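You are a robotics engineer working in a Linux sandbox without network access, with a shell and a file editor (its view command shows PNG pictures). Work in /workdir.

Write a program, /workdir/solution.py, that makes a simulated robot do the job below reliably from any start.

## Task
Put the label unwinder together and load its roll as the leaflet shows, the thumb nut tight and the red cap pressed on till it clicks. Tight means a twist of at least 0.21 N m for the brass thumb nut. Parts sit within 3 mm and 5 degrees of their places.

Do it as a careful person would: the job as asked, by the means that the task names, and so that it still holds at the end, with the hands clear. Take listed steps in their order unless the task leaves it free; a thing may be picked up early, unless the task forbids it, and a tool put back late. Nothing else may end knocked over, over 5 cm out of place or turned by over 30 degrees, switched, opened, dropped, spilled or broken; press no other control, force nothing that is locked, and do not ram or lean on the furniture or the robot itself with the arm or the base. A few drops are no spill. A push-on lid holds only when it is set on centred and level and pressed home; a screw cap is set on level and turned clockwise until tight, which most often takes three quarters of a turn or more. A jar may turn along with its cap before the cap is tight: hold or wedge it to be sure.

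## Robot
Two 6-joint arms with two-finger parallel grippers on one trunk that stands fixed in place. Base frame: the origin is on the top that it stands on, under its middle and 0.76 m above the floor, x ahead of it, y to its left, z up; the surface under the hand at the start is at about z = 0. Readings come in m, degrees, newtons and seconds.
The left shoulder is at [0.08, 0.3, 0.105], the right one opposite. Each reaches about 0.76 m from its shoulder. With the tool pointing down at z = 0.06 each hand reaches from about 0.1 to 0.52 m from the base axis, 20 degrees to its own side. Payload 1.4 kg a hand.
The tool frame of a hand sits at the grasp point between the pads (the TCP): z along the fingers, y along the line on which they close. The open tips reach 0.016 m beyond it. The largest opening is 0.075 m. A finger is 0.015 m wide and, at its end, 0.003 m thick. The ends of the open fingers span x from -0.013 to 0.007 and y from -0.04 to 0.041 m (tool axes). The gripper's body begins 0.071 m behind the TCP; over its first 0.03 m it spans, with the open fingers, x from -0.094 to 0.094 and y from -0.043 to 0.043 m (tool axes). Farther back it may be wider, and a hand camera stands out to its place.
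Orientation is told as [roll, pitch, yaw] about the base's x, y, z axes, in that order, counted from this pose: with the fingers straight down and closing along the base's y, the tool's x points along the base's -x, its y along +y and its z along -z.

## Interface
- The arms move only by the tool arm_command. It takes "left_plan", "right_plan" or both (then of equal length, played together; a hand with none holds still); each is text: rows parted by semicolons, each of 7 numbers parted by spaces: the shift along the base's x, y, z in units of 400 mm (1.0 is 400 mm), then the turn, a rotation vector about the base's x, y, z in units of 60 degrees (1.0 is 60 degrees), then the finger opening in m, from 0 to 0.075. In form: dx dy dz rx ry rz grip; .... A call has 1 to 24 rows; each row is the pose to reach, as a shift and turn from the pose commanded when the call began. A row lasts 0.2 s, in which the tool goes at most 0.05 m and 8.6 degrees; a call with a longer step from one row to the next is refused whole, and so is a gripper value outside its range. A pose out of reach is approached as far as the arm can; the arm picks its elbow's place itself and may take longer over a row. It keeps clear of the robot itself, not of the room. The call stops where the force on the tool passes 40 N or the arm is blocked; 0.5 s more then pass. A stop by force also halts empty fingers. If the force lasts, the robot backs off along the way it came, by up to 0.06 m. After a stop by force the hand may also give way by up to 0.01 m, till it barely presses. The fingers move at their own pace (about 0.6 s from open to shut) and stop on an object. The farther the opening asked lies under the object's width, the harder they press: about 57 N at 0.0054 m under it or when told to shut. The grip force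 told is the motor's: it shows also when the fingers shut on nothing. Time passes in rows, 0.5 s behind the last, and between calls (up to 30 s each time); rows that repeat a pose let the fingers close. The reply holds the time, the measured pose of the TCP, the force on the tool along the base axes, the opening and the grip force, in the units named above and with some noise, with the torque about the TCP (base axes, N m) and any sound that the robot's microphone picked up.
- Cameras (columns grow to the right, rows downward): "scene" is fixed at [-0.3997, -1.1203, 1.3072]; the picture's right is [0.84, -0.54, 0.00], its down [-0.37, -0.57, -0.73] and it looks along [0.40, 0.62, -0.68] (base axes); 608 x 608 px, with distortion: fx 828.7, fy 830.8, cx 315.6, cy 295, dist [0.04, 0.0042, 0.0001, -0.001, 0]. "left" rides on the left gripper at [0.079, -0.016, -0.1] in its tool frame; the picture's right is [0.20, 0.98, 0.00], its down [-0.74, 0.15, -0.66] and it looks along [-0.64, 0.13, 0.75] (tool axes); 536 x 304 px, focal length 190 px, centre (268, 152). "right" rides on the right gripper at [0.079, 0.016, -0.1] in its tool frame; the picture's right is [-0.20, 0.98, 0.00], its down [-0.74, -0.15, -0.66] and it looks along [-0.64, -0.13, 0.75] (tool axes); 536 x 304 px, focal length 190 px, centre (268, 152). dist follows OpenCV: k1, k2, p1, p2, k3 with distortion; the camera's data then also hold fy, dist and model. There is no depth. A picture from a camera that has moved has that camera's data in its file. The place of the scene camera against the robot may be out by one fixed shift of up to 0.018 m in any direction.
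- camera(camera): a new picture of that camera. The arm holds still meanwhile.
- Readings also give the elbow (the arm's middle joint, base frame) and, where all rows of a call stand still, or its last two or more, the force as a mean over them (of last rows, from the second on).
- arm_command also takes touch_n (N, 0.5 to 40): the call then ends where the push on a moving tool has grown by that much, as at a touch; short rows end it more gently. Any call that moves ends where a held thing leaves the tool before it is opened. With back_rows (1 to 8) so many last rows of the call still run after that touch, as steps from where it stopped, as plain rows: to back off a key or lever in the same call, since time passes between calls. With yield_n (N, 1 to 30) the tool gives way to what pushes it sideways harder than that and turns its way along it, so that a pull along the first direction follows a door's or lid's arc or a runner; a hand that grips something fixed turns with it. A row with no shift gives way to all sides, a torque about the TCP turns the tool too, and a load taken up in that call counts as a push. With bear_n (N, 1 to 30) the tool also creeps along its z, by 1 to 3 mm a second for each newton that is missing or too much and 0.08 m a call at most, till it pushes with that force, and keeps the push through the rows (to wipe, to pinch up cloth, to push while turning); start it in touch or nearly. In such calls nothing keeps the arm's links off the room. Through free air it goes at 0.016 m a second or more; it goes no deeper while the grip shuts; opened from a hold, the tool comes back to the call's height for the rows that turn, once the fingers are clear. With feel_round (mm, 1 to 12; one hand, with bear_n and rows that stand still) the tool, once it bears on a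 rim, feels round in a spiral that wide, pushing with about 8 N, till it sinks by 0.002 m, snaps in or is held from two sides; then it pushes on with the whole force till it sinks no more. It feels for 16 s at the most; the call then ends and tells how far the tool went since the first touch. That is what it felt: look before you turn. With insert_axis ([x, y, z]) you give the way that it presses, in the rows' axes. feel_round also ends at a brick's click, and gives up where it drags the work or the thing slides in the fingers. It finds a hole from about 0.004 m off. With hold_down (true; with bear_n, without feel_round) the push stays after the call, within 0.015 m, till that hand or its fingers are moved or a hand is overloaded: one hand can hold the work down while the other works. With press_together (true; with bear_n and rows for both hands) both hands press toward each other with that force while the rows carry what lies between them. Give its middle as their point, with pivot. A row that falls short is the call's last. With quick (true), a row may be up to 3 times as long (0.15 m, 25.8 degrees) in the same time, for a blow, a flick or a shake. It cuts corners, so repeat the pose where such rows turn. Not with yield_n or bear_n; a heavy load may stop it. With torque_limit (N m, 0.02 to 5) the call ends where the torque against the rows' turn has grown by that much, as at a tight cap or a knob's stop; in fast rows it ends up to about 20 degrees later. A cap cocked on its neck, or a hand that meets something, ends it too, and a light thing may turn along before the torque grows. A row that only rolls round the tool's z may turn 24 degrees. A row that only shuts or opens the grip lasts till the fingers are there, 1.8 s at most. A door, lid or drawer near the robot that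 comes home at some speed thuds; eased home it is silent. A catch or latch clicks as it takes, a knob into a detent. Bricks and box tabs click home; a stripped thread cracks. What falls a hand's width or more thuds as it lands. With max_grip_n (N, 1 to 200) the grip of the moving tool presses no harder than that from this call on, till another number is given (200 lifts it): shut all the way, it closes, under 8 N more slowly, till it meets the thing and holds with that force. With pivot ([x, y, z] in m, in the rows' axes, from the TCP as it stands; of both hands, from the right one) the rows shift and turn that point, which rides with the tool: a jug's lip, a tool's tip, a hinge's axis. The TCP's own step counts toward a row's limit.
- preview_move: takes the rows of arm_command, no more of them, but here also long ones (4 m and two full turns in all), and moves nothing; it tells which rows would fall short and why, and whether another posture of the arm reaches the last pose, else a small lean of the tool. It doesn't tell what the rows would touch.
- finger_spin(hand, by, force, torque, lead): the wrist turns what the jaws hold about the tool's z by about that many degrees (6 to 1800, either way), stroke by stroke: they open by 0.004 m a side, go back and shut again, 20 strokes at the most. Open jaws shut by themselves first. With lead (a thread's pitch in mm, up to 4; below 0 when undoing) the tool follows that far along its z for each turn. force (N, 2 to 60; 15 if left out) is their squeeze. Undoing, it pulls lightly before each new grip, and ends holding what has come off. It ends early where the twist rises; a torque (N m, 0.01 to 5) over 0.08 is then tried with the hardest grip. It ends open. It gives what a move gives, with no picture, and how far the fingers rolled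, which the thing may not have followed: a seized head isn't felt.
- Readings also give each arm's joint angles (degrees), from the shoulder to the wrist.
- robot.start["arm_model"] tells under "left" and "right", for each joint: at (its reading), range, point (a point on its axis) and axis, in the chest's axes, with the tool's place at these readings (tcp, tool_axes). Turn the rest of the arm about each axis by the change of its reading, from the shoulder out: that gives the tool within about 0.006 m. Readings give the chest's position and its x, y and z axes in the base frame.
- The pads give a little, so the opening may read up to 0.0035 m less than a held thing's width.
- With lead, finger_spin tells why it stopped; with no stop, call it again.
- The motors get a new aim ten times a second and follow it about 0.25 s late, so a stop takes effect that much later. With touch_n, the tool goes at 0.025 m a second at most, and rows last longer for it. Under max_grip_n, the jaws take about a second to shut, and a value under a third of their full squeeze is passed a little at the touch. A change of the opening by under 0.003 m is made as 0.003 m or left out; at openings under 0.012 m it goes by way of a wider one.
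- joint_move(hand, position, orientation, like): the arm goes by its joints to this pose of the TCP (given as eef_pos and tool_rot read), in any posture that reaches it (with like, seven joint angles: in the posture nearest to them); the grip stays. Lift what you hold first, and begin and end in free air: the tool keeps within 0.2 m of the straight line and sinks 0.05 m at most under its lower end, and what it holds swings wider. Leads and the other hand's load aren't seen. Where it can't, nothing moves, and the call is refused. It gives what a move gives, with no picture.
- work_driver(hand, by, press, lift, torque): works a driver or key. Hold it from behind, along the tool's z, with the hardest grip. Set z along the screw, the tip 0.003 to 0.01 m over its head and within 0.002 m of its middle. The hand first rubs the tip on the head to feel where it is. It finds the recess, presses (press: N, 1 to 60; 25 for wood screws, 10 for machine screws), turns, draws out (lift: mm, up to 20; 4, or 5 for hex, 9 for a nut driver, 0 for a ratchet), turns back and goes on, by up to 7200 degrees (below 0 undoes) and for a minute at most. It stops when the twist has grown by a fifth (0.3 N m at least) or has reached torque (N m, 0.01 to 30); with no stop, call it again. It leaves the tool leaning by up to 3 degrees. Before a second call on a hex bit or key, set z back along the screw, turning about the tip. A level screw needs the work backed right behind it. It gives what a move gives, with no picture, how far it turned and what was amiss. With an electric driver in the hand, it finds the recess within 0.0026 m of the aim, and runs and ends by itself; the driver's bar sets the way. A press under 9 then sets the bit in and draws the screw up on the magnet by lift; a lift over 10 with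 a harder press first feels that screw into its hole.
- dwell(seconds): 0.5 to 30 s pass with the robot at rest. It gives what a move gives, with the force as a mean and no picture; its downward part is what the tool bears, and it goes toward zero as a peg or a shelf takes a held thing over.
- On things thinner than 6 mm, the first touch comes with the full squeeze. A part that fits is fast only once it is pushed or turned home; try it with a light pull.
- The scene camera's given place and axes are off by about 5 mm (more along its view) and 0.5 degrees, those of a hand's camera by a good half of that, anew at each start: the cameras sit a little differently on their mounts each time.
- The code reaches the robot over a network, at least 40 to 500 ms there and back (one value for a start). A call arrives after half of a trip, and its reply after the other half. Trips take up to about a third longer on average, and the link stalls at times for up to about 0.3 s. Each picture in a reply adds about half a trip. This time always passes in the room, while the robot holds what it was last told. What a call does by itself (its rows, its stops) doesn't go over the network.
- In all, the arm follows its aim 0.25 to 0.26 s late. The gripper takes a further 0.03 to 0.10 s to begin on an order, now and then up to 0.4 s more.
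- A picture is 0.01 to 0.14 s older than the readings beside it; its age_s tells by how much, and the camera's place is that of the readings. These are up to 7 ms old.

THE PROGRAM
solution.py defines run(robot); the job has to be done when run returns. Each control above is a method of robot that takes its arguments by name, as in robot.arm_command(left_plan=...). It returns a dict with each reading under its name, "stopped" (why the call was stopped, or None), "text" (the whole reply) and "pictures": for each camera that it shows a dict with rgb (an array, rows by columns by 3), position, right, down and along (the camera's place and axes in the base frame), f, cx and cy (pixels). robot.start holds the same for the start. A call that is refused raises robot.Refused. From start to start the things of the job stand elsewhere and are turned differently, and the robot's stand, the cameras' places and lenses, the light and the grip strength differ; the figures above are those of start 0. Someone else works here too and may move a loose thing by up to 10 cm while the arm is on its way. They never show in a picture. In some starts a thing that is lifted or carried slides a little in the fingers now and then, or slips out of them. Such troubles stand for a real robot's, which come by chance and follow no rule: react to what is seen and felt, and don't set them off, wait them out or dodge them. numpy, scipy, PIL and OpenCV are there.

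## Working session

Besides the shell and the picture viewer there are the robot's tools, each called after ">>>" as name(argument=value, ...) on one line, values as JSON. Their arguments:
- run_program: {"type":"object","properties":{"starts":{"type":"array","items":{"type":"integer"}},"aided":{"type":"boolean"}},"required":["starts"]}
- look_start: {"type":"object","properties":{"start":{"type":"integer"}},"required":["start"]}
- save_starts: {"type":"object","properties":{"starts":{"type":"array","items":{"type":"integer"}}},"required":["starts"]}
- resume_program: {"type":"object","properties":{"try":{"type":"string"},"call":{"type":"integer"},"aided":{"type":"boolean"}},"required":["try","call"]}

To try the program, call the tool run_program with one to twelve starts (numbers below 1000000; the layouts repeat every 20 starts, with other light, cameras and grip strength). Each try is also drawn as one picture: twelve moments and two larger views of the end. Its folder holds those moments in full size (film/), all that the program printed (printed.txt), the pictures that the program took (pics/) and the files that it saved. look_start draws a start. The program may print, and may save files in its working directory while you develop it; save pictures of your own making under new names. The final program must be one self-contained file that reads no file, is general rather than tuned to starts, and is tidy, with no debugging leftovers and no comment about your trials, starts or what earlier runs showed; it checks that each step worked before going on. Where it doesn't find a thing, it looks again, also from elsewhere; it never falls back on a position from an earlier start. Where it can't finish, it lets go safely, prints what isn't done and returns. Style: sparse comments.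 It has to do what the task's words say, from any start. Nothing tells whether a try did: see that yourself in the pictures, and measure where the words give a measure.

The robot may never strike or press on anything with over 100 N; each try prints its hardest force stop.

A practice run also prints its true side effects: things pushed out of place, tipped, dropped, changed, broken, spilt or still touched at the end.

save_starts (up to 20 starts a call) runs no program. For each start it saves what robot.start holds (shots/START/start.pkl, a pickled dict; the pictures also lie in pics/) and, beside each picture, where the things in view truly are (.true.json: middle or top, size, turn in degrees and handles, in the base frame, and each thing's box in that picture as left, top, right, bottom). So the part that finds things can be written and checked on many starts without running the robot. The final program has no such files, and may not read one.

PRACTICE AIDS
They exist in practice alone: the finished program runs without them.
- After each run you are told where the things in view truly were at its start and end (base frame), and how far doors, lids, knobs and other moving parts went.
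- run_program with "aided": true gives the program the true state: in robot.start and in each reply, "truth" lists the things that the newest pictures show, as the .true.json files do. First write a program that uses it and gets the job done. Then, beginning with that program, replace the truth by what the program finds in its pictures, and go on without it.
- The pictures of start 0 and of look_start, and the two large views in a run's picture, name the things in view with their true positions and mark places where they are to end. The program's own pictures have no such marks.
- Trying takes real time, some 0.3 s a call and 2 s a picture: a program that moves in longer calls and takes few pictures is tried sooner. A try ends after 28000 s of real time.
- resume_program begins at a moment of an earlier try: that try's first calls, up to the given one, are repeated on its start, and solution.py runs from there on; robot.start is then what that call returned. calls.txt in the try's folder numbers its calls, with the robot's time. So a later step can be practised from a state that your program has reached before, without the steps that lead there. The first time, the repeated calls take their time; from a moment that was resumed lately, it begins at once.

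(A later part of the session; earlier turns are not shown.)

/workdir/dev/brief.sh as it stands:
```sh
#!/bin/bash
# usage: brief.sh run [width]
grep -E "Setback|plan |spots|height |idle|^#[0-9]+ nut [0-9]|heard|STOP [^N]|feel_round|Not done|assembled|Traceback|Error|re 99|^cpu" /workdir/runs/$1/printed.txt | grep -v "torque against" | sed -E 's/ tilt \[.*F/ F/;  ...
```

>>> run_program(starts=[2,3,4,5,7,9], aided=true)

```text
start 2: the program ran to its end; ended at 795 s after 508 calls; force stops 0; side effects: none; picture: runs/017_start2/film.png
truly, at the start (base frame, m): unwinder base middle [0.258, -0.152, 0.053], turned 79.0 degrees; brake collar middle [0.228, -0.433, 0.01], turned -94.0 degrees; blue hub flange middle [0.293, 0.243, 0.017], turned -103.0 degrees; blank label roll middle [0.317, -0.445, 0.025], turned -94.0 degrees; orange top flange middle [0.418, 0.215, 0.013], turned -103.0 degrees; guide roller middle [0.316, -0.53, 0.029], turned -94.0 degrees; brass thumb nut middle [0.247, -0.515, 0.012], turned -94.0 degrees; red post cap middle [0.19, -0.496, 0.012], turned -94.0 degrees; unwinder parts tray middle [0.259, -0.481, 0.01], turned -94.0 degrees; flange tray middle [0.356, 0.229, 0.005], turned -103.0 degrees; left end divider middle [0.445, 0.394, 0.045], turned -91.0 degrees; status card middle [0.188, -0.685, 0.033], turned -90.0 degrees; status card middle [0.602, 0.279, 0.033], turned -91.0 degrees; in-progress sign stand middle [0.249, -0.685, 0.026], turned -90.0 degrees; pending sign stand middle [0.663, 0.278, 0.026], turned -91.0 degrees; status card middle [0.388, -0.685, 0.033], turned -90.0 degrees
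truly, at the end (base frame, m): unwinder base middle [0.258, -0.152, 0.053], turned 79.0 degrees; blue hub flange middle [0.252, -0.187, 0.039], turned -35.0 degrees; blank label roll middle [0.253, -0.187, 0.05], turned 119.0 degrees; orange top flange middle [0.252, -0.187, 0.079], turned -49.0 degrees; guide roller middle [0.291, -0.089, 0.051], turned -5.0 degrees; red post cap middle [0.29, -0.089, 0.086], turned 5.0 degrees; unwinder parts tray middle [0.262, -0.477, 0.01], turned -95.0 degrees; flange tray middle [0.356, 0.229, 0.005], turned -103.0 degrees; left end divider middle [0.445, 0.394, 0.045], turned -91.0 degrees; status card middle [0.188, -0.685, 0.033], turned -90.0 degrees; in-progress sign stand middle [0.249, -0.685, 0.026], turned -90.0 degrees; status card middle [0.388, -0.685, 0.033], turned -90.0 degrees; tall carton middle [0.317, 0.645, 0.143], turned -97.0 degrees; status card middle [0.602, 0.279, 0.033], turned -91.0 degrees; done sign stand middle [0.449, -0.685, 0.026], turned -90.0 degrees; pending sign stand middle [0.663, 0.278, 0.026], turned -91.0 degrees
0.84 sh 0.90 su 0.9 re 0.0 [ 185.6 -492.3    5.6] true [0.19, -0.493, 0.012] 1 inhand [-1.1 -0.3 16.9] [-0.4  0.1]
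#488 held red cap [-1.1 -0.3 16.9] dx [-0.1 -0.3  0.5] [-0.4  0.1  0. ] op 0.0172 28.9 F [-0.2 -0.2  1.8]
#490 track red cap OK sup 0.82 sh 0.90 su 0.5 re 0.0 [ 185.4 -491.1   61.4] true [0.19, -0.493, 0.067] 1 inhand [-1.2 -0.3 16.9] [-0.6  0.1]
#490 held red cap [-1.2 -0.3 16.9] dx [-0.1 -0.3  0.4] [-0.6  0.1  0. ] op 0.0172 28.8 F [ 0.6  0.1 -0.7]
#493 track base OK sup 0.86 sh 0.35 su 1.0 re 2.5 [ 251.3 -148.4    0. ] true [0.258, -0.152, 0.053] 0
#493 track red cap OK sup 0.86 sh 0.90 su 0.8 re 0.0 [283.9 -85.  111.4] true [0.291, -0.089, 0.118] 1 inhand [-1.  -0.3 16.8] [-0.6  0.3]
#493 aim red cap [ 0.4 -0.7 24.4] tilt [-0.1  0.1] F [1.6 0.4 1.1] op 0.0172
#495 track base OK sup 0.89 sh 0.34 su 1.7 re 2.5 [ 251.3 -148.4    0. ] true [0.258, -0.152, 0.053] 0
#495 track red cap OK sup 0.88 sh 0.90 su 0.4 re 0.0 [283.5 -84.2 100.7] true [0.291, -0.089, 0.108] 1 inhand [-1.1 -0.3 16.9] [-0.7  0.3]
#495 aim red cap [-0.   0.1 13.7] tilt [-0.  0.] F [2.9 0.8 0.6] op 0.0172
#497 track base OK sup 0.95 sh 0.34 su 1.6 re 2.5 [ 251.3 -148.4    0. ] true [0.258, -0.152, 0.053] 0
#497 track red cap OK sup 0.90 sh 0.90 su 0.2 re 0.0 [283.  -84.1  94.2] true [0.29, -0.088, 0.101] 1 inhand [-1.1 -0.3 16.9] [-0.7  0.5]
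#497 aim red cap [-0.6  0.1  7.2] tilt [0.2 0.3] F [1.1 1.  0.6] op 0.0172
#500 track red cap OK sup 0.87 sh 0.90 su 0.5 re 0.0 [283.1 -84.5  82. ] true [0.29, -0.089, 0.089] 1 inhand [-0.9 -0.3 16.8] [-0.7  0.6]
#500 low red cap [-0.4 -0.3  0. ] tilt [0.2 0.3] F [-0.5 -0.2 -0.3] op 0.0172
#501 arm_command {'max_grip_n': 48} t 776.2 F [0.3, 0.4, 0.4] M [-0.07, 0.03, -0.03] op 0.0172 50.8 STOP None []
#502 arm_command {'bear_n': 10, 'insert_axis': [0.078, 0.049, -0.996]} t 779.2 F [1.2, 1.6, 10.5] M [-0.06, 0.04, -0.03] op 0.0172 51.9 STOP None []
#503 arm_command {'bear_n': 16, 'insert_axis': [0.078, 0.049, -0.996]} t 782.2 F [0.6, 1.2, 15.0] M [-0.22, 0.14, 0.01] op 0.0172 51.0 STOP None ['heard: snap']
#504 arm_command {'bear_n': 1, 'insert_axis': [0.078, 0.049, -0.996]} t 786.8 F [-1.3, -0.2, 2.4] M [-0.17, -0.02, 0.01] op 0.0168 51.1 STOP None []
#507 track base OK sup 0.91 sh 0.35 su 0.8 re 2.5 [ 251.3 -148.4    0. ] true [0.258, -0.152, 0.053] 0
#507 peg red cap OK sup 0.84 sh 1.00 su 2.4 re 2.0 [283.  -85.   79.3] true [0.29, -0.089, 0.086] 0
#507 height red cap 79.32
CHECKPOINT red 507
The unwinder is assembled.
cpu 32.050021451

start 3: the program ran to its end; ended at 744 s after 456 calls; force stops 0; side effects: none; picture: runs/017_start3/film.png
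truly, at the start (base frame, m): unwinder base middle [0.188, -0.141, 0.053], turned -14.0 degrees; brake collar middle [0.378, -0.515, 0.01], turned -83.0 degrees; blue hub flange middle [0.289, 0.188, 0.017], turned -84.0 degrees; blank label roll middle [0.468, -0.509, 0.025], turned -83.0 degrees; orange top flange middle [0.416, 0.202, 0.013], turned -84.0 degrees; guide roller middle [0.483, -0.593, 0.029], turned -83.0 degrees; brass thumb nut middle [0.412, -0.591, 0.012], turned -83.0 degrees; red post cap middle [0.353, -0.583, 0.012], turned -83.0 degrees; left end divider middle [0.495, 0.344, 0.045], turned -91.0 degrees; flange tray middle [0.353, 0.195, 0.005], turned -84.0 degrees; status card middle [0.238, -0.735, 0.033], turned -90.0 degrees; unwinder parts tray middle [0.418, -0.555, 0.01], turned -83.0 degrees; in-progress sign stand middle [0.299, -0.735, 0.026], turned -90.0 degrees; status card middle [0.652, 0.229, 0.033], turned -91.0 degrees; tall carton middle [0.367, 0.595, 0.143], turned -97.0 degrees; pending sign stand middle [0.713, 0.228, 0.026], turned -91.0 degrees
truly, at the end (base frame, m): unwinder base middle [0.188, -0.141, 0.053], turned -14.0 degrees; brake collar middle [0.154, -0.132, 0.02], turned -8.0 degrees; blue hub flange middle [0.289, 0.188, 0.017], turned -84.0 degrees; blank label roll middle [0.468, -0.509, 0.025], turned -83.0 degrees; orange top flange middle [0.416, 0.202, 0.013], turned -84.0 degrees; guide roller middle [0.483, -0.593, 0.029], turned -83.0 degrees; brass thumb nut middle [0.412, -0.592, 0.012], turned -83.0 degrees; red post cap middle [0.353, -0.584, 0.012], turned -83.0 degrees; flange tray middle [0.353, 0.195, 0.005], turned -84.0 degrees; left end divider middle [0.495, 0.344, 0.045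], turned -91.0 degrees; unwinder parts tray middle [0.418, -0.556, 0.01], turned -83.0 degrees; tall carton middle [0.367, 0.595, 0.143], turned -97.0 degrees; status card middle [0.238, -0.735, 0.033], turned -90.0 degrees; in-progress sign stand middle [0.299, -0.735, 0.026], turned -90.0 degrees; label unwinder leaflet middle [0.495, -0.199, 0.133], turned -97.0 degrees; status card middle [0.438, -0.735, 0.033], turned -90.0 degrees
re 3.3 [ 182.5 -135.6    0. ] true [0.188, -0.141, 0.053] 0
#420 track orange top flange FAIL sup 0.96 sh 1.00 su 1.1 re 3.4 [408.4 209.4   5.7] true [0.416, 0.202, 0.013] 0
#420 cand blue hub flange 0.11 [0.276 0.227 0.004] False
#424 track orange top flange FAIL sup 0.96 sh 1.00 su 0.8 re 3.9 [408.  210.3   6.2] true [0.416, 0.202, 0.013] 0
#430 cand blue hub flange 0.05 [0.287 0.216 0.004] False
#434 cand blue hub flange 0.06 [0.307 0.215 0.004] False
#441 track base OK sup 1.00 sh 0.28 su 0.6 re 3.5 [ 182.5 -135.7    0. ] true [0.188, -0.141, 0.053] 0
#441 track orange top flange FAIL sup 0.94 sh 1.00 su 0.7 re 4.6 [408.  209.6   6. ] true [0.416, 0.202, 0.013] 0
#441 cand blue hub flange 0.6 [0.282 0.193 0.004] False
#441 cand blue hub flange 0.07 [0.285 0.253 0.004] False
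#441 adopt blue hub flange OK sup 0.97 sh 0.78 su 0.5 re 3.0 [281.1 194.2   5. ] true [0.289, 0.188, 0.017] 0
#443 track blue hub flange FAIL sup 0.92 sh 1.00 su 1.0 re 2.5 [280.9 194.2   5.3] true [0.289, 0.188, 0.017] 0
#443 track orange top flange FAIL sup 0.97 sh 1.00 su 0.9 re 3.9 [407.1 208.9   6.6] true [0.416, 0.202, 0.013] 0
#445 track orange top flange FAIL sup 0.96 sh 0.95 su 0.6 re 6.4 [408.  210.    6.2] true [0.416, 0.202, 0.013] 0
#447 track base OK sup 1.00 sh 0.71 su 0.8 re 2.5 [ 182.5 -135.6    0. ] true [0.188, -0.141, 0.053] 0
#447 track orange top flange FAIL sup 0.95 sh 1.00 su 0.6 re 5.2 [408.4 209.8   5.5] true [0.416, 0.202, 0.013] 0
#447 cand blue hub flange 0.61 [0.282 0.194 0.004] False
#447 cand blue hub flange 0.03 [0.239 0.172 0.004] False
#447 cand blue hub flange 0.03 [0.304 0.237 0.004] False
#447 adopt blue hub flange OK sup 0.98 sh 0.79 su 0.3 re 3.0 [281.3 194.5   4.8] true [0.289, 0.188, 0.017] 0
#449 track blue hub flange FAIL sup 0.93 sh 1.00 su 0.9 re 2.5 [281.4 194.3   5. ] true [0.289, 0.188, 0.017] 0
#449 track orange top flange FAIL sup 0.97 sh 1.00 su 0.8 re 3.9 [407.8 209.7   6.4] true [0.416, 0.202, 0.013] 0
#451 track base OK sup 1.00 sh 0.70 su 0.5 re 2.5 [ 182.6 -135.7    0. ] true [0.188, -0.141, 0.053] 0
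#454 cand blue hub flange 0.64 [0.283 0.195 0.004] False
#454 cand blue hub flange 0.17 [0.25  0.256 0.004] False
#454 cand blue hub flange 0.12 [0.329 0.166 0.004] False
#454 adopt blue hub flange OK sup 0.81 sh 0.99 su 0.4 re 3.0 [281.3 196.5   3.8] true [0.289, 0.188, 0.017] 0
Setback: the blue hub flange was not found.
Not done: blue hub flange, label roll, orange top flange, thumb nut, guide roller, red cap.
cpu 39.323671793

start 4: the program ran to its end; ended at 1491 s after 1034 calls; force stops 0; side effects: none; picture: runs/017_start4/film.png
truly, at the start (base frame, m): unwinder base middle [0.299, -0.199, 0.053], turned -167.0 degrees; brake collar middle [0.232, -0.518, 0.01], turned -106.0 degrees; blue hub flange middle [0.3, 0.146, 0.017], turned -95.0 degrees; blank label roll middle [0.317, -0.547, 0.025], turned -106.0 degrees; orange top flange middle [0.428, 0.134, 0.013], turned -95.0 degrees; guide roller middle [0.299, -0.63, 0.029], turned -106.0 degrees; brass thumb nut middle [0.234, -0.601, 0.012], turned -106.0 degrees; red post cap middle [0.183, -0.571, 0.012], turned -106.0 degrees; left end divider middle [0.445, 0.294, 0.045], turned -91.0 degrees; label unwinder leaflet middle [0.545, -0.216, 0.133], turned -89.0 degrees; flange tray middle [0.364, 0.14, 0.005], turned -95.0 degrees; status card middle [0.602, 0.179, 0.033], turned -91.0 degrees; tall carton middle [0.317, 0.545, 0.143], turned -97.0 degrees; pending sign stand middle [0.663, 0.178, 0.026], turned -91.0 degrees; flat carton middle [0.623, 0.506, 0.053], turned -100.0 degrees; unwinder parts tray middle [0.253, -0.571, 0.01], turned -106.0 degrees
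truly, at the end (base frame, m): unwinder base middle [0.264, -0.109, 0.053], turned -169.0 degrees; blue hub flange middle [0.298, -0.103, 0.039], turned -122.0 degrees; blank label roll middle [0.297, -0.104, 0.05], turned -36.0 degrees; orange top flange middle [0.298, -0.103, 0.079], turned -132.0 degrees; guide roller middle [0.299, -0.63, 0.029], turned -106.0 degrees; brass thumb nut middle [0.261, -0.109, 0.082], turned -7.0 degrees; red post cap middle [0.183, -0.571, 0.012], turned -106.0 degrees; left end divider middle [0.445, 0.294, 0.045], turned -91.0 degrees; unwinder parts tray middle [0.253, -0.57, 0.01], turned -106.0 degrees; tall carton middle [0.317, 0.545, 0.143], turned -97.0 degrees; flange tray middle [0.364, 0.14, 0.005], turned -95.0 degrees; status card middle [0.188, -0.785, 0.033], turned -90.0 degrees; status card middle [0.602, 0.179, 0.033], turned -91.0 degrees; in-progress sign stand middle [0.249, -0.785, 0.026], turned -90.0 degrees; brown-taped carton middle [0.61, 0.544, 0.195], turned -93.0 degrees; flat carton middle [0.623, 0.506, 0.053], turned -100.0 degrees
e 2.5 [ 285.6 -107.7    0. ] true [0.264, -0.109, 0.053] 0
#1008 cand thumb nut 0.17 [ 0.325 -0.216  0.004] False
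#1008 cand thumb nut 0.16 [ 0.28  -0.122  0.014] False
#1008 cand thumb nut 0.13 [ 0.362 -0.192  0.004] True
#1010 cand thumb nut 0.28 [ 0.309 -0.136  0.014] True
#1010 cand thumb nut 0.2 [ 0.295 -0.143  0.014] False
#1010 cand thumb nut 0.16 [0.495 0.406 0.004] False
#1012 cand thumb nut 0.15 [0.288 0.429 0.004] False
#1012 cand thumb nut 0.12 [0.373 0.503 0.004] False
#1012 cand thumb nut 0.11 [0.196 0.445 0.004] False
#1014 cand thumb nut 0.18 [0.461 0.408 0.004] False
#1014 cand thumb nut 0.16 [0.494 0.406 0.004] False
#1014 cand thumb nut 0.11 [0.475 0.396 0.004] False
#1016 cand thumb nut 0.22 [ 0.314 -0.132  0.014] True
#1016 cand thumb nut 0.21 [ 0.32  -0.19   0.004] False
#1016 cand thumb nut 0.19 [ 0.314 -0.159  0.014] False
#1018 cand thumb nut 0.2 [ 0.311 -0.138  0.014] True
#1018 cand thumb nut 0.18 [0.179 0.446 0.004] False
#1018 cand thumb nut 0.17 [0.178 0.514 0.004] False
#1020 cand thumb nut 0.17 [0.177 0.442 0.004] False
#1020 cand thumb nut 0.14 [0.513 0.412 0.004] False
#1020 cand thumb nut 0.14 [0.225 0.468 0.004] False
#1023 cand thumb nut 0.11 [0.495 0.406 0.004] False
#1023 cand thumb nut 0.11 [0.295 0.432 0.004] False
#1023 cand thumb nut 0.09 [0.275 0.429 0.004] False
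#1027 track base FAIL sup 0.50 sh 0.56 su 1.6 re 2.7 [ 286.  -107.7    0. ] true [0.264, -0.109, 0.053] 0
#1027 cand thumb nut 0.34 [0.462 0.423 0.004] False
#1027 cand thumb nut 0.23 [ 0.273 -0.134  0.014] False
#1027 cand thumb nut 0.22 [ 0.343 -0.272  0.004] True
#1029 cand thumb nut 0.15 [0.727 0.359 0.004] False
#1029 cand thumb nut 0.14 [0.306 0.415 0.004] False
#1029 cand thumb nut 0.13 [0.732 0.343 0.004] False
#1031 track base FAIL sup 0.59 sh 0.70 su 2.4 re 2.5 [ 285.6 -107.8    0. ] true [0.264, -0.109, 0.053] 0
#1031 cand thumb nut 0.13 [ 0.532 -0.163  0.004] False
#1031 cand thumb nut 0.09 [ 0.356 -0.153  0.014] True
#1031 cand thumb nut 0.08 [ 0.343 -0.142  0.014] True
#1033 track base FAIL sup 0.58 sh 0.71 su 2.1 re 2.5 [ 286.2 -107.8    0. ] true [0.264, -0.109, 0.053] 0
#1033 cand thumb nut 0.48 [ 0.323 -0.221  0.004] False
#1033 cand thumb nut 0.31 [ 0.308 -0.197  0.004] False
#1033 cand thumb nut 0.2 [ 0.345 -0.234  0.004] False
#1033 adopt thumb nut FAIL sup 0.53 sh 1.00 su 0.5 re 3.0 [ 324.4 -228.     3.2] true [0.261, -0.109, 0.082] 0
Setback: the thumb nut was not found.
Not done: thumb nut, guide roller, red cap.
cpu 86.325130507

start 5: the program ran to its end; ended at 764 s after 427 calls; force stops 0; side effects: none; picture: runs/017_start5/film.png
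truly, at the start (base frame, m): unwinder base middle [0.251, 0.018, 0.053], turned -146.0 degrees; brake collar middle [0.424, -0.278, 0.01], turned -84.0 degrees; blue hub flange middle [0.227, 0.332, 0.017], turned -94.0 degrees; blank label roll middle [0.514, -0.273, 0.025], turned -84.0 degrees; orange top flange middle [0.355, 0.324, 0.013], turned -94.0 degrees; guide roller middle [0.528, -0.357, 0.029], turned -84.0 degrees; brass thumb nut middle [0.457, -0.355, 0.012], turned -84.0 degrees; red post cap middle [0.398, -0.346, 0.012], turned -84.0 degrees; unwinder parts tray middle [0.463, -0.319, 0.01], turned -84.0 degrees; flange tray middle [0.291, 0.328, 0.005], turned -94.0 degrees; status card middle [0.438, -0.535, 0.033], turned -90.0 degrees; done sign stand middle [0.499, -0.535, 0.026], turned -90.0 degrees; in-progress sign stand middle [0.299, -0.535, 0.026], turned -90.0 degrees; left end divider middle [0.495, 0.544, 0.045], turned -91.0 degrees; status card middle [0.652, 0.429, 0.033], turned -91.0 degrees; status card middle [0.238, -0.535, 0.033], turned -90.0 degrees
truly, at the end (base frame, m): unwinder base middle [0.251, 0.018, 0.053], turned -146.0 degrees; blue hub flange middle [0.28, 0.037, 0.039], turned -176.0 degrees; orange top flange middle [0.28, 0.036, 0.079], turned -109.0 degrees; guide roller middle [0.183, -0.003, 0.051], turned -5.0 degrees; brass thumb nut middle [0.28, 0.037, 0.096], turned -48.0 degrees; red post cap middle [0.183, -0.003, 0.086], turned -7.0 degrees; flange tray middle [0.291, 0.328, 0.005], turned -94.0 degrees; status card middle [0.238, -0.535, 0.033], turned -90.0 degrees; in-progress sign stand middle [0.299, -0.535, 0.026], turned -90.0 degrees; status card middle [0.438, -0.535, 0.033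], turned -90.0 degrees; unwinder parts tray middle [0.463, -0.317, 0.01], turned -84.0 degrees; done sign stand middle [0.499, -0.535, 0.026], turned -90.0 degrees; left end divider middle [0.495, 0.544, 0.045], turned -91.0 degrees; spare lane divider middle [0.515, -0.625, 0.045], turned -90.0 degrees; label unwinder leaflet middle [0.574, 0.028, 0.133], turned -96.0 degrees; spare lane divider middle [0.515, -0.675, 0.045], turned -90.0 degrees
 OK sup 0.93 sh 0.88 su 0.5 re 0.0 [ 392.9 -346.5    4.5] true [0.397, -0.345, 0.012] 0 inhand [-0.7  0.  16.3] [-0.2  0.1]
#406 held red cap [-0.7  0.  16.3] dx [ 0.1  0.  -0.4] [-0.2  0.1  0. ] op 0.017 26.5 F [-0.1  0.2  1.3]
#408 track red cap OK sup 0.89 sh 0.88 su 0.6 re 0.0 [ 391.3 -345.6   59.3] true [0.396, -0.345, 0.067] 0 inhand [-0.8 -0.  16.4] [-0.3  0.3]
#408 held red cap [-0.8 -0.  16.4] dx [ 0.1 -0.  -0.6] [-0.3  0.3  0. ] op 0.017 25.8 F [-1.1  0.4 -0.8]
#411 track base OK sup 1.00 sh 0.59 su 1.0 re 2.5 [245.5  18.2   0. ] true [0.251, 0.018, 0.053] 0
#411 track red cap OK sup 0.88 sh 0.90 su 1.4 re 0.0 [175.8  -0.9 111.6] true [0.181, -0.002, 0.119] 1 inhand [-0.6 -0.1 16.4] [-0.6  0.5]
#411 aim red cap [-1.1  1.8 24.6] tilt [-0.4  0. ] F [ 0.7  0.3 -0.1] op 0.017
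#413 track base OK sup 0.98 sh 0.60 su 3.5 re 2.5 [245.5  18.3   0. ] true [0.251, 0.018, 0.053] 0
#413 track red cap OK sup 0.92 sh 0.90 su 0.9 re 0.0 [175.   -2.4  98.7] true [0.18, -0.003, 0.106] 0 inhand [-0.6 -0.2 16.4] [-0.8  0.6]
#413 aim red cap [-2.   0.3 11.7] tilt [-0.1  0.4] F [-0.1  1.9  1.5] op 0.017
#415 track base OK sup 1.00 sh 0.62 su 1.5 re 2.5 [245.5  18.3   0. ] true [0.251, 0.018, 0.053] 0
#415 track red cap OK sup 0.86 sh 0.90 su 0.4 re 0.0 [176.7  -3.   92.6] true [0.182, -0.004, 0.1] 1 inhand [-0.5 -0.2 16.4] [-0.9  0.7]
#415 aim red cap [-0.2 -0.3  5.6] tilt [-0.1  0.2] F [0.7 1.5 1.1] op 0.017
#418 track red cap OK sup 0.91 sh 0.90 su 0.9 re 0.0 [177.4  -2.6  82.9] true [0.183, -0.003, 0.09] 1 inhand [-0.3 -0.1 16.2] [-0.7  0.8]
#418 low red cap [0.5 0.1 0.9] tilt [-0.2 -0.1] F [ 0.4  0.7 -0.2] op 0.017
#419 arm_command {'max_grip_n': 48} t 741.5 F [-0.3, -0.3, 0.2] M [-0.03, -0.02, -0.02] op 0.0166 49.5 STOP None []
#420 arm_command {'bear_n': 10, 'insert_axis': [0.029, 0.032, -0.999]} t 744.8 F [0.6, 1.9, 10.5] M [-0.04, -0.01, -0.01] op 0.0166 49.5 STOP None []
#421 arm_command {'bear_n': 16, 'insert_axis': [0.029, 0.033, -0.999]} t 748.1 F [0.7, 1.1, 15.1] M [-0.1, 0.05, -0.02] op 0.0166 49.3 STOP None ['heard: snap']
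#422 arm_command {'bear_n': 1, 'insert_axis': [0.028, 0.033, -0.999]} t 752.9 F [-0.2, 0.3, 1.1] M [-0.06, -0.02, -0.01] op 0.0166 49.3 STOP None []
#425 track base OK sup 1.00 sh 0.73 su 0.6 re 2.5 [245.5  18.2   0. ] true [0.251, 0.018, 0.053] 0
#425 peg red cap OK sup 0.80 sh 1.00 su 2.0 re 2.0 [177.1  -3.5  80.9] true [0.183, -0.003, 0.086] 0
#425 height red cap 80.85
CHECKPOINT red 425
The unwinder is assembled.
cpu 24.970148772

start 7: the program ran to its end; ended at 602 s after 398 calls; force stops 0; side effects: none; picture: runs/017_start7/film.png
truly, at the start (base frame, m): unwinder base middle [0.189, -0.036, 0.053], turned 8.0 degrees; brake collar middle [0.41, -0.395, 0.01], turned -80.0 degrees; blue hub flange middle [0.344, 0.303, 0.017], turned -102.0 degrees; blank label roll middle [0.499, -0.385, 0.025], turned -80.0 degrees; orange top flange middle [0.469, 0.277, 0.013], turned -102.0 degrees; guide roller middle [0.519, -0.468, 0.029], turned -80.0 degrees; brass thumb nut middle [0.448, -0.47, 0.012], turned -80.0 degrees; red post cap middle [0.388, -0.465, 0.012], turned -80.0 degrees; flange tray middle [0.406, 0.29, 0.005], turned -102.0 degrees; status card middle [0.238, -0.635, 0.033], turned -90.0 degrees; in-progress sign stand middle [0.299, -0.635, 0.026], turned -90.0 degrees; left end divider middle [0.495, 0.444, 0.045], turned -91.0 degrees; unwinder parts tray middle [0.452, -0.433, 0.01], turned -80.0 degrees; status card middle [0.438, -0.635, 0.033], turned -90.0 degrees; status card middle [0.652, 0.329, 0.033], turned -91.0 degrees; done sign stand middle [0.499, -0.635, 0.026], turned -90.0 degrees
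truly, at the end (base frame, m): unwinder base middle [0.189, -0.036, 0.053], turned 8.0 degrees; blue hub flange middle [0.154, -0.041, 0.039], turned -178.0 degrees; blank label roll middle [0.155, -0.04, 0.05], turned -79.0 degrees; orange top flange middle [0.155, -0.04, 0.079], turned -133.0 degrees; guide roller middle [0.26, -0.045, 0.051], turned -10.0 degrees; brass thumb nut middle [0.155, -0.041, 0.096], turned -1.0 degrees; red post cap middle [0.259, -0.046, 0.086], turned -1.0 degrees; flange tray middle [0.406, 0.29, 0.005], turned -102.0 degrees; status card middle [0.238, -0.635, 0.033], turned -90.0 degrees; in-progress sign stand middle [0.299, -0.635, 0.026], turned -90.0 degrees; unwinder parts tray middle [0.451, -0.434, 0.01], turned -80.0 degrees; left end divider middle [0.495, 0.444, 0.045], turned -91.0 degrees; status card middle [0.438, -0.635, 0.033], turned -90.0 degrees; done sign stand middle [0.499, -0.635, 0.026], turned -90.0 degrees; tall carton middle [0.367, 0.695, 0.143], turned -97.0 degrees; status card middle [0.652, 0.329, 0.033], turned -91.0 degrees
ap OK sup 0.89 sh 0.86 su 0.6 re 0.0 [ 386.8 -464.7    5.2] true [0.388, -0.464, 0.012] 0 inhand [-1.   0.2 14.6] [-0.1  0.1]
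#377 held red cap [-1.   0.2 14.6] dx [0.5 0.2 0. ] [-0.1  0.1  0. ] op 0.0171 30.1 F [ 1.3 -0.4 -0.2]
#379 track red cap OK sup 0.89 sh 0.86 su 0.5 re 0.0 [ 385.6 -464.4   60. ] true [0.388, -0.464, 0.067] 0 inhand [-1.   0.2 14.7] [-0.1  0.2]
#379 held red cap [-1.   0.2 14.7] dx [ 0.5  0.2 -0.1] [-0.1  0.2  0. ] op 0.0171 30.9 F [-4.2  2.  -1.1]
#382 track base OK sup 0.90 sh 0.41 su 0.8 re 2.5 [187.8 -35.4   0. ] true [0.189, -0.036, 0.053] 0
#382 track red cap OK sup 0.76 sh 0.86 su 0.5 re 0.0 [260.8 -44.7 110.9] true [0.262, -0.046, 0.118] 1 inhand [-1.   0.2 14.7] [-0.1  0.3]
#382 aim red cap [ 2.   0.9 23.9] tilt [-0.1 -0. ] F [-0.2 -0.7 -1.4] op 0.0171
#384 track base OK sup 0.85 sh 0.40 su 1.3 re 2.5 [187.8 -35.4   0. ] true [0.189, -0.036, 0.053] 0
#384 track red cap OK sup 0.76 sh 0.86 su 0.5 re 0.0 [259.2 -46.5  98.3] true [0.261, -0.047, 0.105] 0 inhand [-1.   0.3 14.7] [-0.1  0.4]
#384 aim red cap [ 0.4 -0.9 11.3] tilt [0.1 0.4] F [0.7 1.3 0.9] op 0.0171
#386 track base OK sup 0.88 sh 0.38 su 1.2 re 2.5 [187.8 -35.4   0. ] true [0.189, -0.036, 0.053] 0
#386 track red cap OK sup 0.77 sh 0.86 su 0.4 re 0.0 [258.7 -45.   94.4] true [0.26, -0.046, 0.101] 1 inhand [-1.   0.3 14.7] [-0.1  0.5]
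#386 aim red cap [-0.1  0.6  7.4] tilt [0.3 0. ] F [1.  1.4 0.2] op 0.0171
#390 track red cap OK sup 0.80 sh 0.86 su 0.8 re 0.0 [257.6 -45.1  82.7] true [0.26, -0.046, 0.09] 1 inhand [-0.8  0.3 14.6] [-0.1  0.5]
#390 low red cap [-1.2  0.5  0.7] tilt [ 0.2 -0.1] F [1.  2.2 0.9] op 0.0171
#391 arm_command {'max_grip_n': 48} t 583.3 F [-0.5, 0.0, -1.1] M [-0.04, 0.02, 0.03] op 0.0168 52.0 STOP None []
#392 arm_command {'bear_n': 10, 'insert_axis': [-0.003, 0.043, -0.999]} t 586.2 F [1.3, 2.4, 9.8] M [-0.07, -0.02, 0.01] op 0.0168 52.2 STOP None []
#393 arm_command {'bear_n': 16, 'insert_axis': [-0.003, 0.043, -0.999]} t 589.2 F [0.5, 1.8, 15.4] M [-0.13, 0.04, -0.01] op 0.0168 52.1 STOP None ['heard: snap']
#394 arm_command {'bear_n': 1, 'insert_axis': [-0.003, 0.043, -0.999]} t 593.8 F [-0.5, 0.4, 0.8] M [-0.03, 0.06, 0.0] op 0.0168 52.1 STOP None []
#397 track base OK sup 0.95 sh 0.37 su 0.7 re 2.5 [187.7 -35.5   0. ] true [0.189, -0.036, 0.053] 0
#397 peg red cap OK sup 0.88 sh 1.00 su 3.3 re 2.0 [257.4 -45.6  81.1] true [0.259, -0.046, 0.086] 0
#397 height red cap 81.07
CHECKPOINT red 397
The unwinder is assembled.
cpu 23.268339208

start 9: the program ran to its end; ended at 827 s after 573 calls; force stops 0; side effects: none; picture: runs/017_start9/film.png
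truly, at the start (base frame, m): unwinder base middle [0.231, -0.199, 0.053], turned 12.0 degrees; brake collar middle [0.255, -0.513, 0.01], turned -77.0 degrees; blue hub flange middle [0.314, 0.151, 0.017], turned -91.0 degrees; blank label roll middle [0.344, -0.498, 0.025], turned -77.0 degrees; orange top flange middle [0.442, 0.15, 0.013], turned -91.0 degrees; guide roller middle [0.367, -0.58, 0.029], turned -77.0 degrees; brass thumb nut middle [0.297, -0.586, 0.012], turned -77.0 degrees; red post cap middle [0.237, -0.584, 0.012], turned -77.0 degrees; left end divider middle [0.445, 0.344, 0.045], turned -91.0 degrees; label unwinder leaflet middle [0.52, -0.163, 0.133], turned -94.0 degrees; flange tray middle [0.378, 0.151, 0.005], turned -91.0 degrees; status card middle [0.602, 0.229, 0.033], turned -91.0 degrees; pending sign stand middle [0.663, 0.228, 0.026], turned -91.0 degrees; unwinder parts tray middle [0.299, -0.549, 0.01], turned -77.0 degrees; tall carton middle [0.317, 0.595, 0.143], turned -97.0 degrees; flat carton middle [0.623, 0.556, 0.053], turned -100.0 degrees
truly, at the end (base frame, m): unwinder base middle [0.231, -0.199, 0.053], turned 12.0 degrees; blue hub flange middle [0.196, -0.206, 0.039], turned -163.0 degrees; blank label roll middle [0.197, -0.205, 0.05], turned -8.0 degrees; orange top flange middle [0.196, -0.206, 0.079], turned -172.0 degrees; guide roller middle [0.302, -0.205, 0.051], turned -52.0 degrees; brass thumb nut middle [0.196, -0.206, 0.096], turned 12.0 degrees; red post cap middle [0.301, -0.205, 0.086], turned 4.0 degrees; unwinder parts tray middle [0.3, -0.547, 0.01], turned -77.0 degrees; left end divider middle [0.445, 0.344, 0.045], turned -91.0 degrees; flange tray middle [0.378, 0.151, 0.005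], turned -91.0 degrees; status card middle [0.188, -0.735, 0.033], turned -90.0 degrees; in-progress sign stand middle [0.249, -0.735, 0.026], turned -90.0 degrees; status card middle [0.388, -0.735, 0.033], turned -90.0 degrees; status card middle [0.602, 0.229, 0.033], turned -91.0 degrees; done sign stand middle [0.449, -0.735, 0.026], turned -90.0 degrees; pending sign stand middle [0.663, 0.228, 0.026], turned -91.0 degrees
0.2  0.1  0. ] op 0.0171 28.3 F [-1.   0.5 -0.1]
#555 track red cap OK sup 0.88 sh 0.89 su 0.4 re 0.0 [ 230.3 -582.6   64.3] true [0.236, -0.583, 0.069] 1 inhand [-1.2 -0.1 14.5] [-0.2  0.1]
#555 held red cap [-1.2 -0.1 14.5] dx [-1.1 -0.1  0.3] [-0.2  0.1  0. ] op 0.0171 28.4 F [-0.8  1.2 -1.6]
#557 track base OK sup 1.00 sh 0.43 su 1.3 re 2.5 [ 225.6 -198.9    0. ] true [0.231, -0.199, 0.053] 0
#557 track red cap OK sup 0.88 sh 0.89 su 0.6 re 0.0 [ 296.  -206.8  114.7] true [0.301, -0.207, 0.121] 1 inhand [-1.2 -0.1 14.6] [-0.2  0.2]
#557 aim red cap [-1.1 -1.9 27.7] tilt [-0.4  0.1] F [ 0.2 -0.2  0.3] op 0.0171
#559 track base OK sup 0.97 sh 0.43 su 2.9 re 2.5 [ 225.6 -198.8    0. ] true [0.231, -0.199, 0.053] 0
#559 track red cap OK sup 0.92 sh 0.89 su 0.3 re 0.0 [ 298.7 -205.   100.6] true [0.304, -0.206, 0.107] 1 inhand [-1.2 -0.1 14.6] [-0.2  0.3]
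#559 aim red cap [ 1.6 -0.2 13.6] tilt [-0.3  0. ] F [0.7 0.5 0.4] op 0.0171
#561 track base OK sup 1.00 sh 0.43 su 1.8 re 2.5 [ 225.6 -198.8    0. ] true [0.231, -0.199, 0.053] 0
#561 track red cap OK sup 0.87 sh 0.89 su 0.3 re 0.0 [ 297.  -205.4   93.3] true [0.303, -0.206, 0.099] 0 inhand [-1.2 -0.1 14.6] [-0.2  0.3]
#561 aim red cap [-0.1 -0.6  6.3] tilt [ 0.2 -0. ] F [-2.8 -1.2 -1.4] op 0.0171
#564 track red cap OK sup 0.91 sh 0.89 su 0.3 re 0.0 [ 296.2 -205.1   81.2] true [0.302, -0.206, 0.087] 0 inhand [-1.1 -0.1 14.6] [-0.2  0.4]
#564 low red cap [-0.9 -0.3 -0.8] tilt [ 0.3 -0. ] F [-0.5  0.1  0.6] op 0.0171
#565 arm_command {'max_grip_n': 48} t 805.9 F [0.4, -0.6, -0.6] M [-0.03, 0.03, 0.02] op 0.0171 53.1 STOP None []
#566 arm_command {'bear_n': 10, 'insert_axis': [0.022, 0.005, -1.0]} t 808.9 F [1.0, -0.4, 11.8] M [0.02, -0.02, 0.0] op 0.0171 53.1 STOP None []
#567 arm_command {'bear_n': 16, 'insert_axis': [0.022, 0.005, -1.0]} t 811.9 F [0.7, 0.0, 15.4] M [-0.02, 0.02, -0.03] op 0.0171 53.2 STOP None []
#568 arm_command {'bear_n': 22, 'insert_axis': [0.022, 0.006, -1.0]} t 815.0 F [1.8, -0.4, 23.0] M [-0.15, 0.16, -0.04] op 0.0171 53.3 STOP None ['heard: snap']
#569 arm_command {'bear_n': 1, 'insert_axis': [0.022, 0.006, -1.0]} t 819.6 F [-0.2, 0.0, 2.5] M [-0.06, 0.06, -0.03] op 0.0171 53.2 STOP None []
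#572 track base OK sup 1.00 sh 0.43 su 1.2 re 2.5 [ 225.6 -198.8    0. ] true [0.231, -0.199, 0.053] 0
#572 peg red cap OK sup 0.78 sh 1.00 su 1.2 re 2.0 [ 296.6 -204.5   78.3] true [0.301, -0.205, 0.086] 0
#572 height red cap 78.3
CHECKPOINT red 572
The unwinder is assembled.
cpu 35.303583679
```

```bash
cd /workdir/dev; for s in 2 4 5 7 9; do echo == $s; ./brief.sh 017_start$s 130 | grep -v "heard: snap\|^cpu" | head -48; done
```

```text
== 2
#23 plan brake collar ('right', 0)
#52 height brake collar 14.66
#69 plan blue hub flange None
#71 spots 31 [0.18 0.1  0.  ] 0.05
#91 plan blue hub flange ('right', 0)
Setback: the blue hub flange is not where it was.
#103 plan blue hub flange ('right', 0)
Setback: the blue hub flange is not where it was.
#130 plan blue hub flange ('right', 0)
Setback: the blue hub flange is not where it was.
#142 plan blue hub flange ('right', 0)
#173 height blue hub flange 27.04
#175 plan label roll ('right', 0)
#198 height label roll 30.41
#201 plan orange top flange None
#203 spots 31 [0.18 0.1  0.  ] 0.05
#213 track orange top flange OK sup 0.84 sh 0.93 su 1.4 re 99.0 [406.  219.8  60.1] true [0.419, 0.215, 0.067] 0 inhand [-1.3  0. 
#226 plan orange top flange ('right', 0)
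#239 arm_command {} t 323.0 F [0.4, -0.9, -1.0] M [0.01, 0.02, 0.0] op 0.0 0.1 STOP stopped in row 5 (right hand): the held thing 
Setback: the orange top flange slipped out of the fingers.
#246 plan orange top flange ('right', 0)
#261 track orange top flange OK sup 0.82 sh 0.89 su 1.9 re 99.0 [ 246.8 -180.9  124.2] true [0.253, -0.185, 0.13] 1 inhand [-1.3 -
#279 height orange top flange 72.78
#281 plan thumb nut ('right', 0)
#304 height thumb nut 97.38
#304 nut 90.0 0.0
#406 arm_command {'torque_limit': 0.15} t 669.0 F [0.7, 1.9, 0.9] M [-0.07, -0.15, -0.02] op 0.0277 24.1 STOP stopped in row 4 (ri
#411 idle [ 0.113  0.08   0.069  0.051  0.009  0.063  0.065 -0.009  0.036 -0.035  0.041  0.038]
#434 height thumb nut 89.89
#436 plan guide roller ('right', 0)
#466 track guide roller OK sup 0.80 sh 0.75 su 0.7 re 99.0 [284.6 -83.   25.5] true [0.291, -0.089, 0.053] 1 inhand [-2.4 -0.6 33.
#469 height guide roller 28.7
#473 plan red cap ('right', 0)
Setback: the red cap is not where it was.
#480 plan red cap ('right', 0)
#507 height red cap 79.32
The unwinder is assembled.
== 4
#22 plan brake collar ('right', 5)
#55 height brake collar 15.83
#75 plan blue hub flange ('left', 20)
#132 height blue hub flange 26.76
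#136 plan label roll ('right', 5)
#162 arm_command {'bear_n': 5, , 'feel_round': 4} t 214.8 F [-2.1, -1.4, 6.5] M [0.03, -0.22, -0.03] op 0.0573 30.1 STOP None ['th
#164 track label roll OK sup 0.95 sh 0.95 su 0.7 re 99.0 [ 286.4 -106.1   53. ] true [0.265, -0.109, 0.072] 3 inhand [-1.6 -0.3 23
#166 arm_command {'bear_n': 5, , 'feel_round': 4} t 222.1 F [-1.1, 0.0, -0.5] M [-0.03, 0.04, -0.03] op 0.0563 28.6 STOP stopped i
Setback: the label roll did not go on.
#172 spots 10 [0.16 0.   0.  ] 0.19
#174 track label roll FAIL sup 0.45 sh 0.97 su 3.1 re 99.0 [159.4   1.4  62.3] true [0.135, -0.003, 0.08] 30 inhand [-3.1 -0.6 24.
Setback: no hand pose to fit the label roll.
#186 plan label roll ('left', 15)
#207 track label roll OK sup 0.78 sh 0.88 su 1.2 re 99.0 [ 286.  -106.5   54.8] true [0.297, -0.102, 0.074] 1 inhand [ 5.3 -0.1 27
#221 height label roll 30.63
#224 plan orange top flange ('left', 15)
#233 arm_command {} t 305.9 F [-2.5, 1.5, -1.5] M [-0.02, -0.05, -0.03] op 0.0205 0.0 STOP stopped in row 6 (left hand): the held 
Setback: the orange top flange slipped out of the fingers.
#239 plan orange top flange ('left', 15)
#266 height orange top flange 73.75
#269 plan thumb nut ('right', 5)
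Setback: the thumb nut does not show on its peg.
Setback: the thumb nut was not found.
Setback: the thumb nut was not found.
Setback: the thumb nut was not found.
Setback: the thumb nut was not found.
Setback: the thumb nut was not found.
Setback: the thumb nut was not found.
Setback: the thumb nut was not found.
Setback: the thumb nut was not found.
Setback: the thumb nut was not found.
Not done: thumb nut, guide roller, red cap.
== 5
#26 plan brake collar ('right', 10)
#57 height brake collar 14.75
#72 plan blue hub flange ('left', 0)
#113 height blue hub flange 26.45
#117 plan label roll ('right', 10)
#133 track label roll OK sup 0.83 sh 0.99 su 1.0 re 99.0 [277.7  36.2 132.1] true [0.283, 0.036, 0.151] 1 inhand [ 4.3 -0.  22.2] 
#148 height label roll 29.56
#151 plan orange top flange ('left', 0)
#173 track orange top flange OK sup 0.86 sh 0.81 su 2.1 re 99.0 [275.1  37.1  71.7] true [0.281, 0.037, 0.08] 1 inhand [-1.8  0.2 
#176 height orange top flange 73.06
#179 plan thumb nut ('right', 10)
Setback: the thumb nut is not where it was.
#188 plan thumb nut ('right', 10)
#219 height thumb nut 97.1
#219 nut 90.0 5.0
#335 arm_command {'torque_limit': 0.15} t 618.9 F [-0.1, 1.8, 2.2] M [-0.02, -0.03, 0.03] op 0.0278 21.5 STOP stopped in row 3 (ri
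#342 idle [ 0.033  0.03   0.035  0.003 -0.    -0.021  0.01  -0.003  0.028  0.017  0.062  0.107]
#361 height thumb nut 88.6
#363 plan guide roller ('right', 10)
#395 height guide roller 27.43
#397 plan red cap ('right', 0)
#425 height red cap 80.85
The unwinder is assembled.
== 7
#24 plan brake collar ('right', 0)
#55 height brake collar 14.87
#74 plan blue hub flange ('left', 5)
#114 height blue hub flange 26.11
#117 plan label roll ('right', 0)
#146 height label roll 30.03
#150 plan orange top flange ('left', 0)
#165 track orange top flange OK sup 0.86 sh 0.90 su 1.8 re 99.0 [151.5 -40.5 131.9] true [0.154, -0.04, 0.139] 0 inhand [-1.  -0. 
#178 height orange top flange 71.91
#182 plan thumb nut ('right', 0)
#208 height thumb nut 97.16
#208 nut 90.0 0.0
#312 arm_command {'torque_limit': 0.15} t 491.2 F [0.3, 1.1, 1.3] M [-0.04, 0.09, -0.13] op 0.0276 24.2 STOP stopped in row 3 (rig
#317 idle [ 0.038  0.008  0.011  0.044 -0.006  0.043  0.052  0.018 -0.019 -0.003 -0.021  0.033]
#334 height thumb nut 90.6
#336 plan guide roller ('right', 15)
#367 height guide roller 26.98
#369 plan red cap ('right', 0)
#397 height red cap 81.07
The unwinder is assembled.
== 9
#24 plan brake collar ('right', 0)
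#54 height brake collar 14.7
#95 plan blue hub flange None
#97 spots 35 [0.18 0.04 0.  ] 0.05
#120 plan blue hub flange ('right', 0)
#152 height blue hub flange 27.15
#154 plan label roll ('right', 0)
#186 height label roll 30.6
Setback: the orange top flange was not found.
#288 plan orange top flange None
#290 spots 35 [0.18 0.04 0.  ] 0.05
#313 plan orange top flange ('right', 0)
#342 height orange top flange 74.03
#344 plan thumb nut ('right', 0)
#373 height thumb nut 97.59
#373 nut 90.0 0.0
#477 arm_command {'torque_limit': 0.15} t 697.4 F [-0.9, -0.4, -0.4] M [-0.01, -0.07, -0.08] op 0.0276 22.9 STOP stopped in row 4 
#483 idle [0.031 0.021 0.031 0.061 0.068 0.03  0.049 0.06  0.041 0.019 0.01  0.05 ]
#508 height thumb nut 88.91
#510 plan guide roller ('right', 0)
#540 height guide roller 27.59
#542 plan red cap ('right', 0)
#572 height red cap 78.3
The unwinder is assembled.
```

```bash
cd /workdir/runs/017_start3 && ls fit_*flange* | head -3; f=$(ls fit_*flange* | head -1); cp $f /workdir/pics/tmp.jpg; python3 -c "
import cv2
im=cv2.imread('/workdir/pics/tmp.jpg'); cv2.imwrite('/workdir/pics/tmp.png',cv2.resize(im,None,fx=.6,fy=.6,interpolation=cv2.INTER_AREA))"; grep -m3 "flange FAIL" printed.txt
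```

```text
fit_079_flange.jpg
fit_092_flange.jpg
fit_094_flange.jpg
#79 track blue hub flange FAIL sup 0.92 sh 1.00 su 1.8 re 7.7 [286.4 191.2   3.7] true [0.289, 0.188, 0.017] 0
#92 track blue hub flange FAIL sup 0.94 sh 1.00 su 1.2 re 7.4 [280.6 196.1   3.4] true [0.289, 0.188, 0.017] 0
#94 track orange top flange FAIL sup 0.92 sh 0.82 su 0.5 re 6.8 [406.5 211.9   4.4] true [0.416, 0.202, 0.013] 0
```

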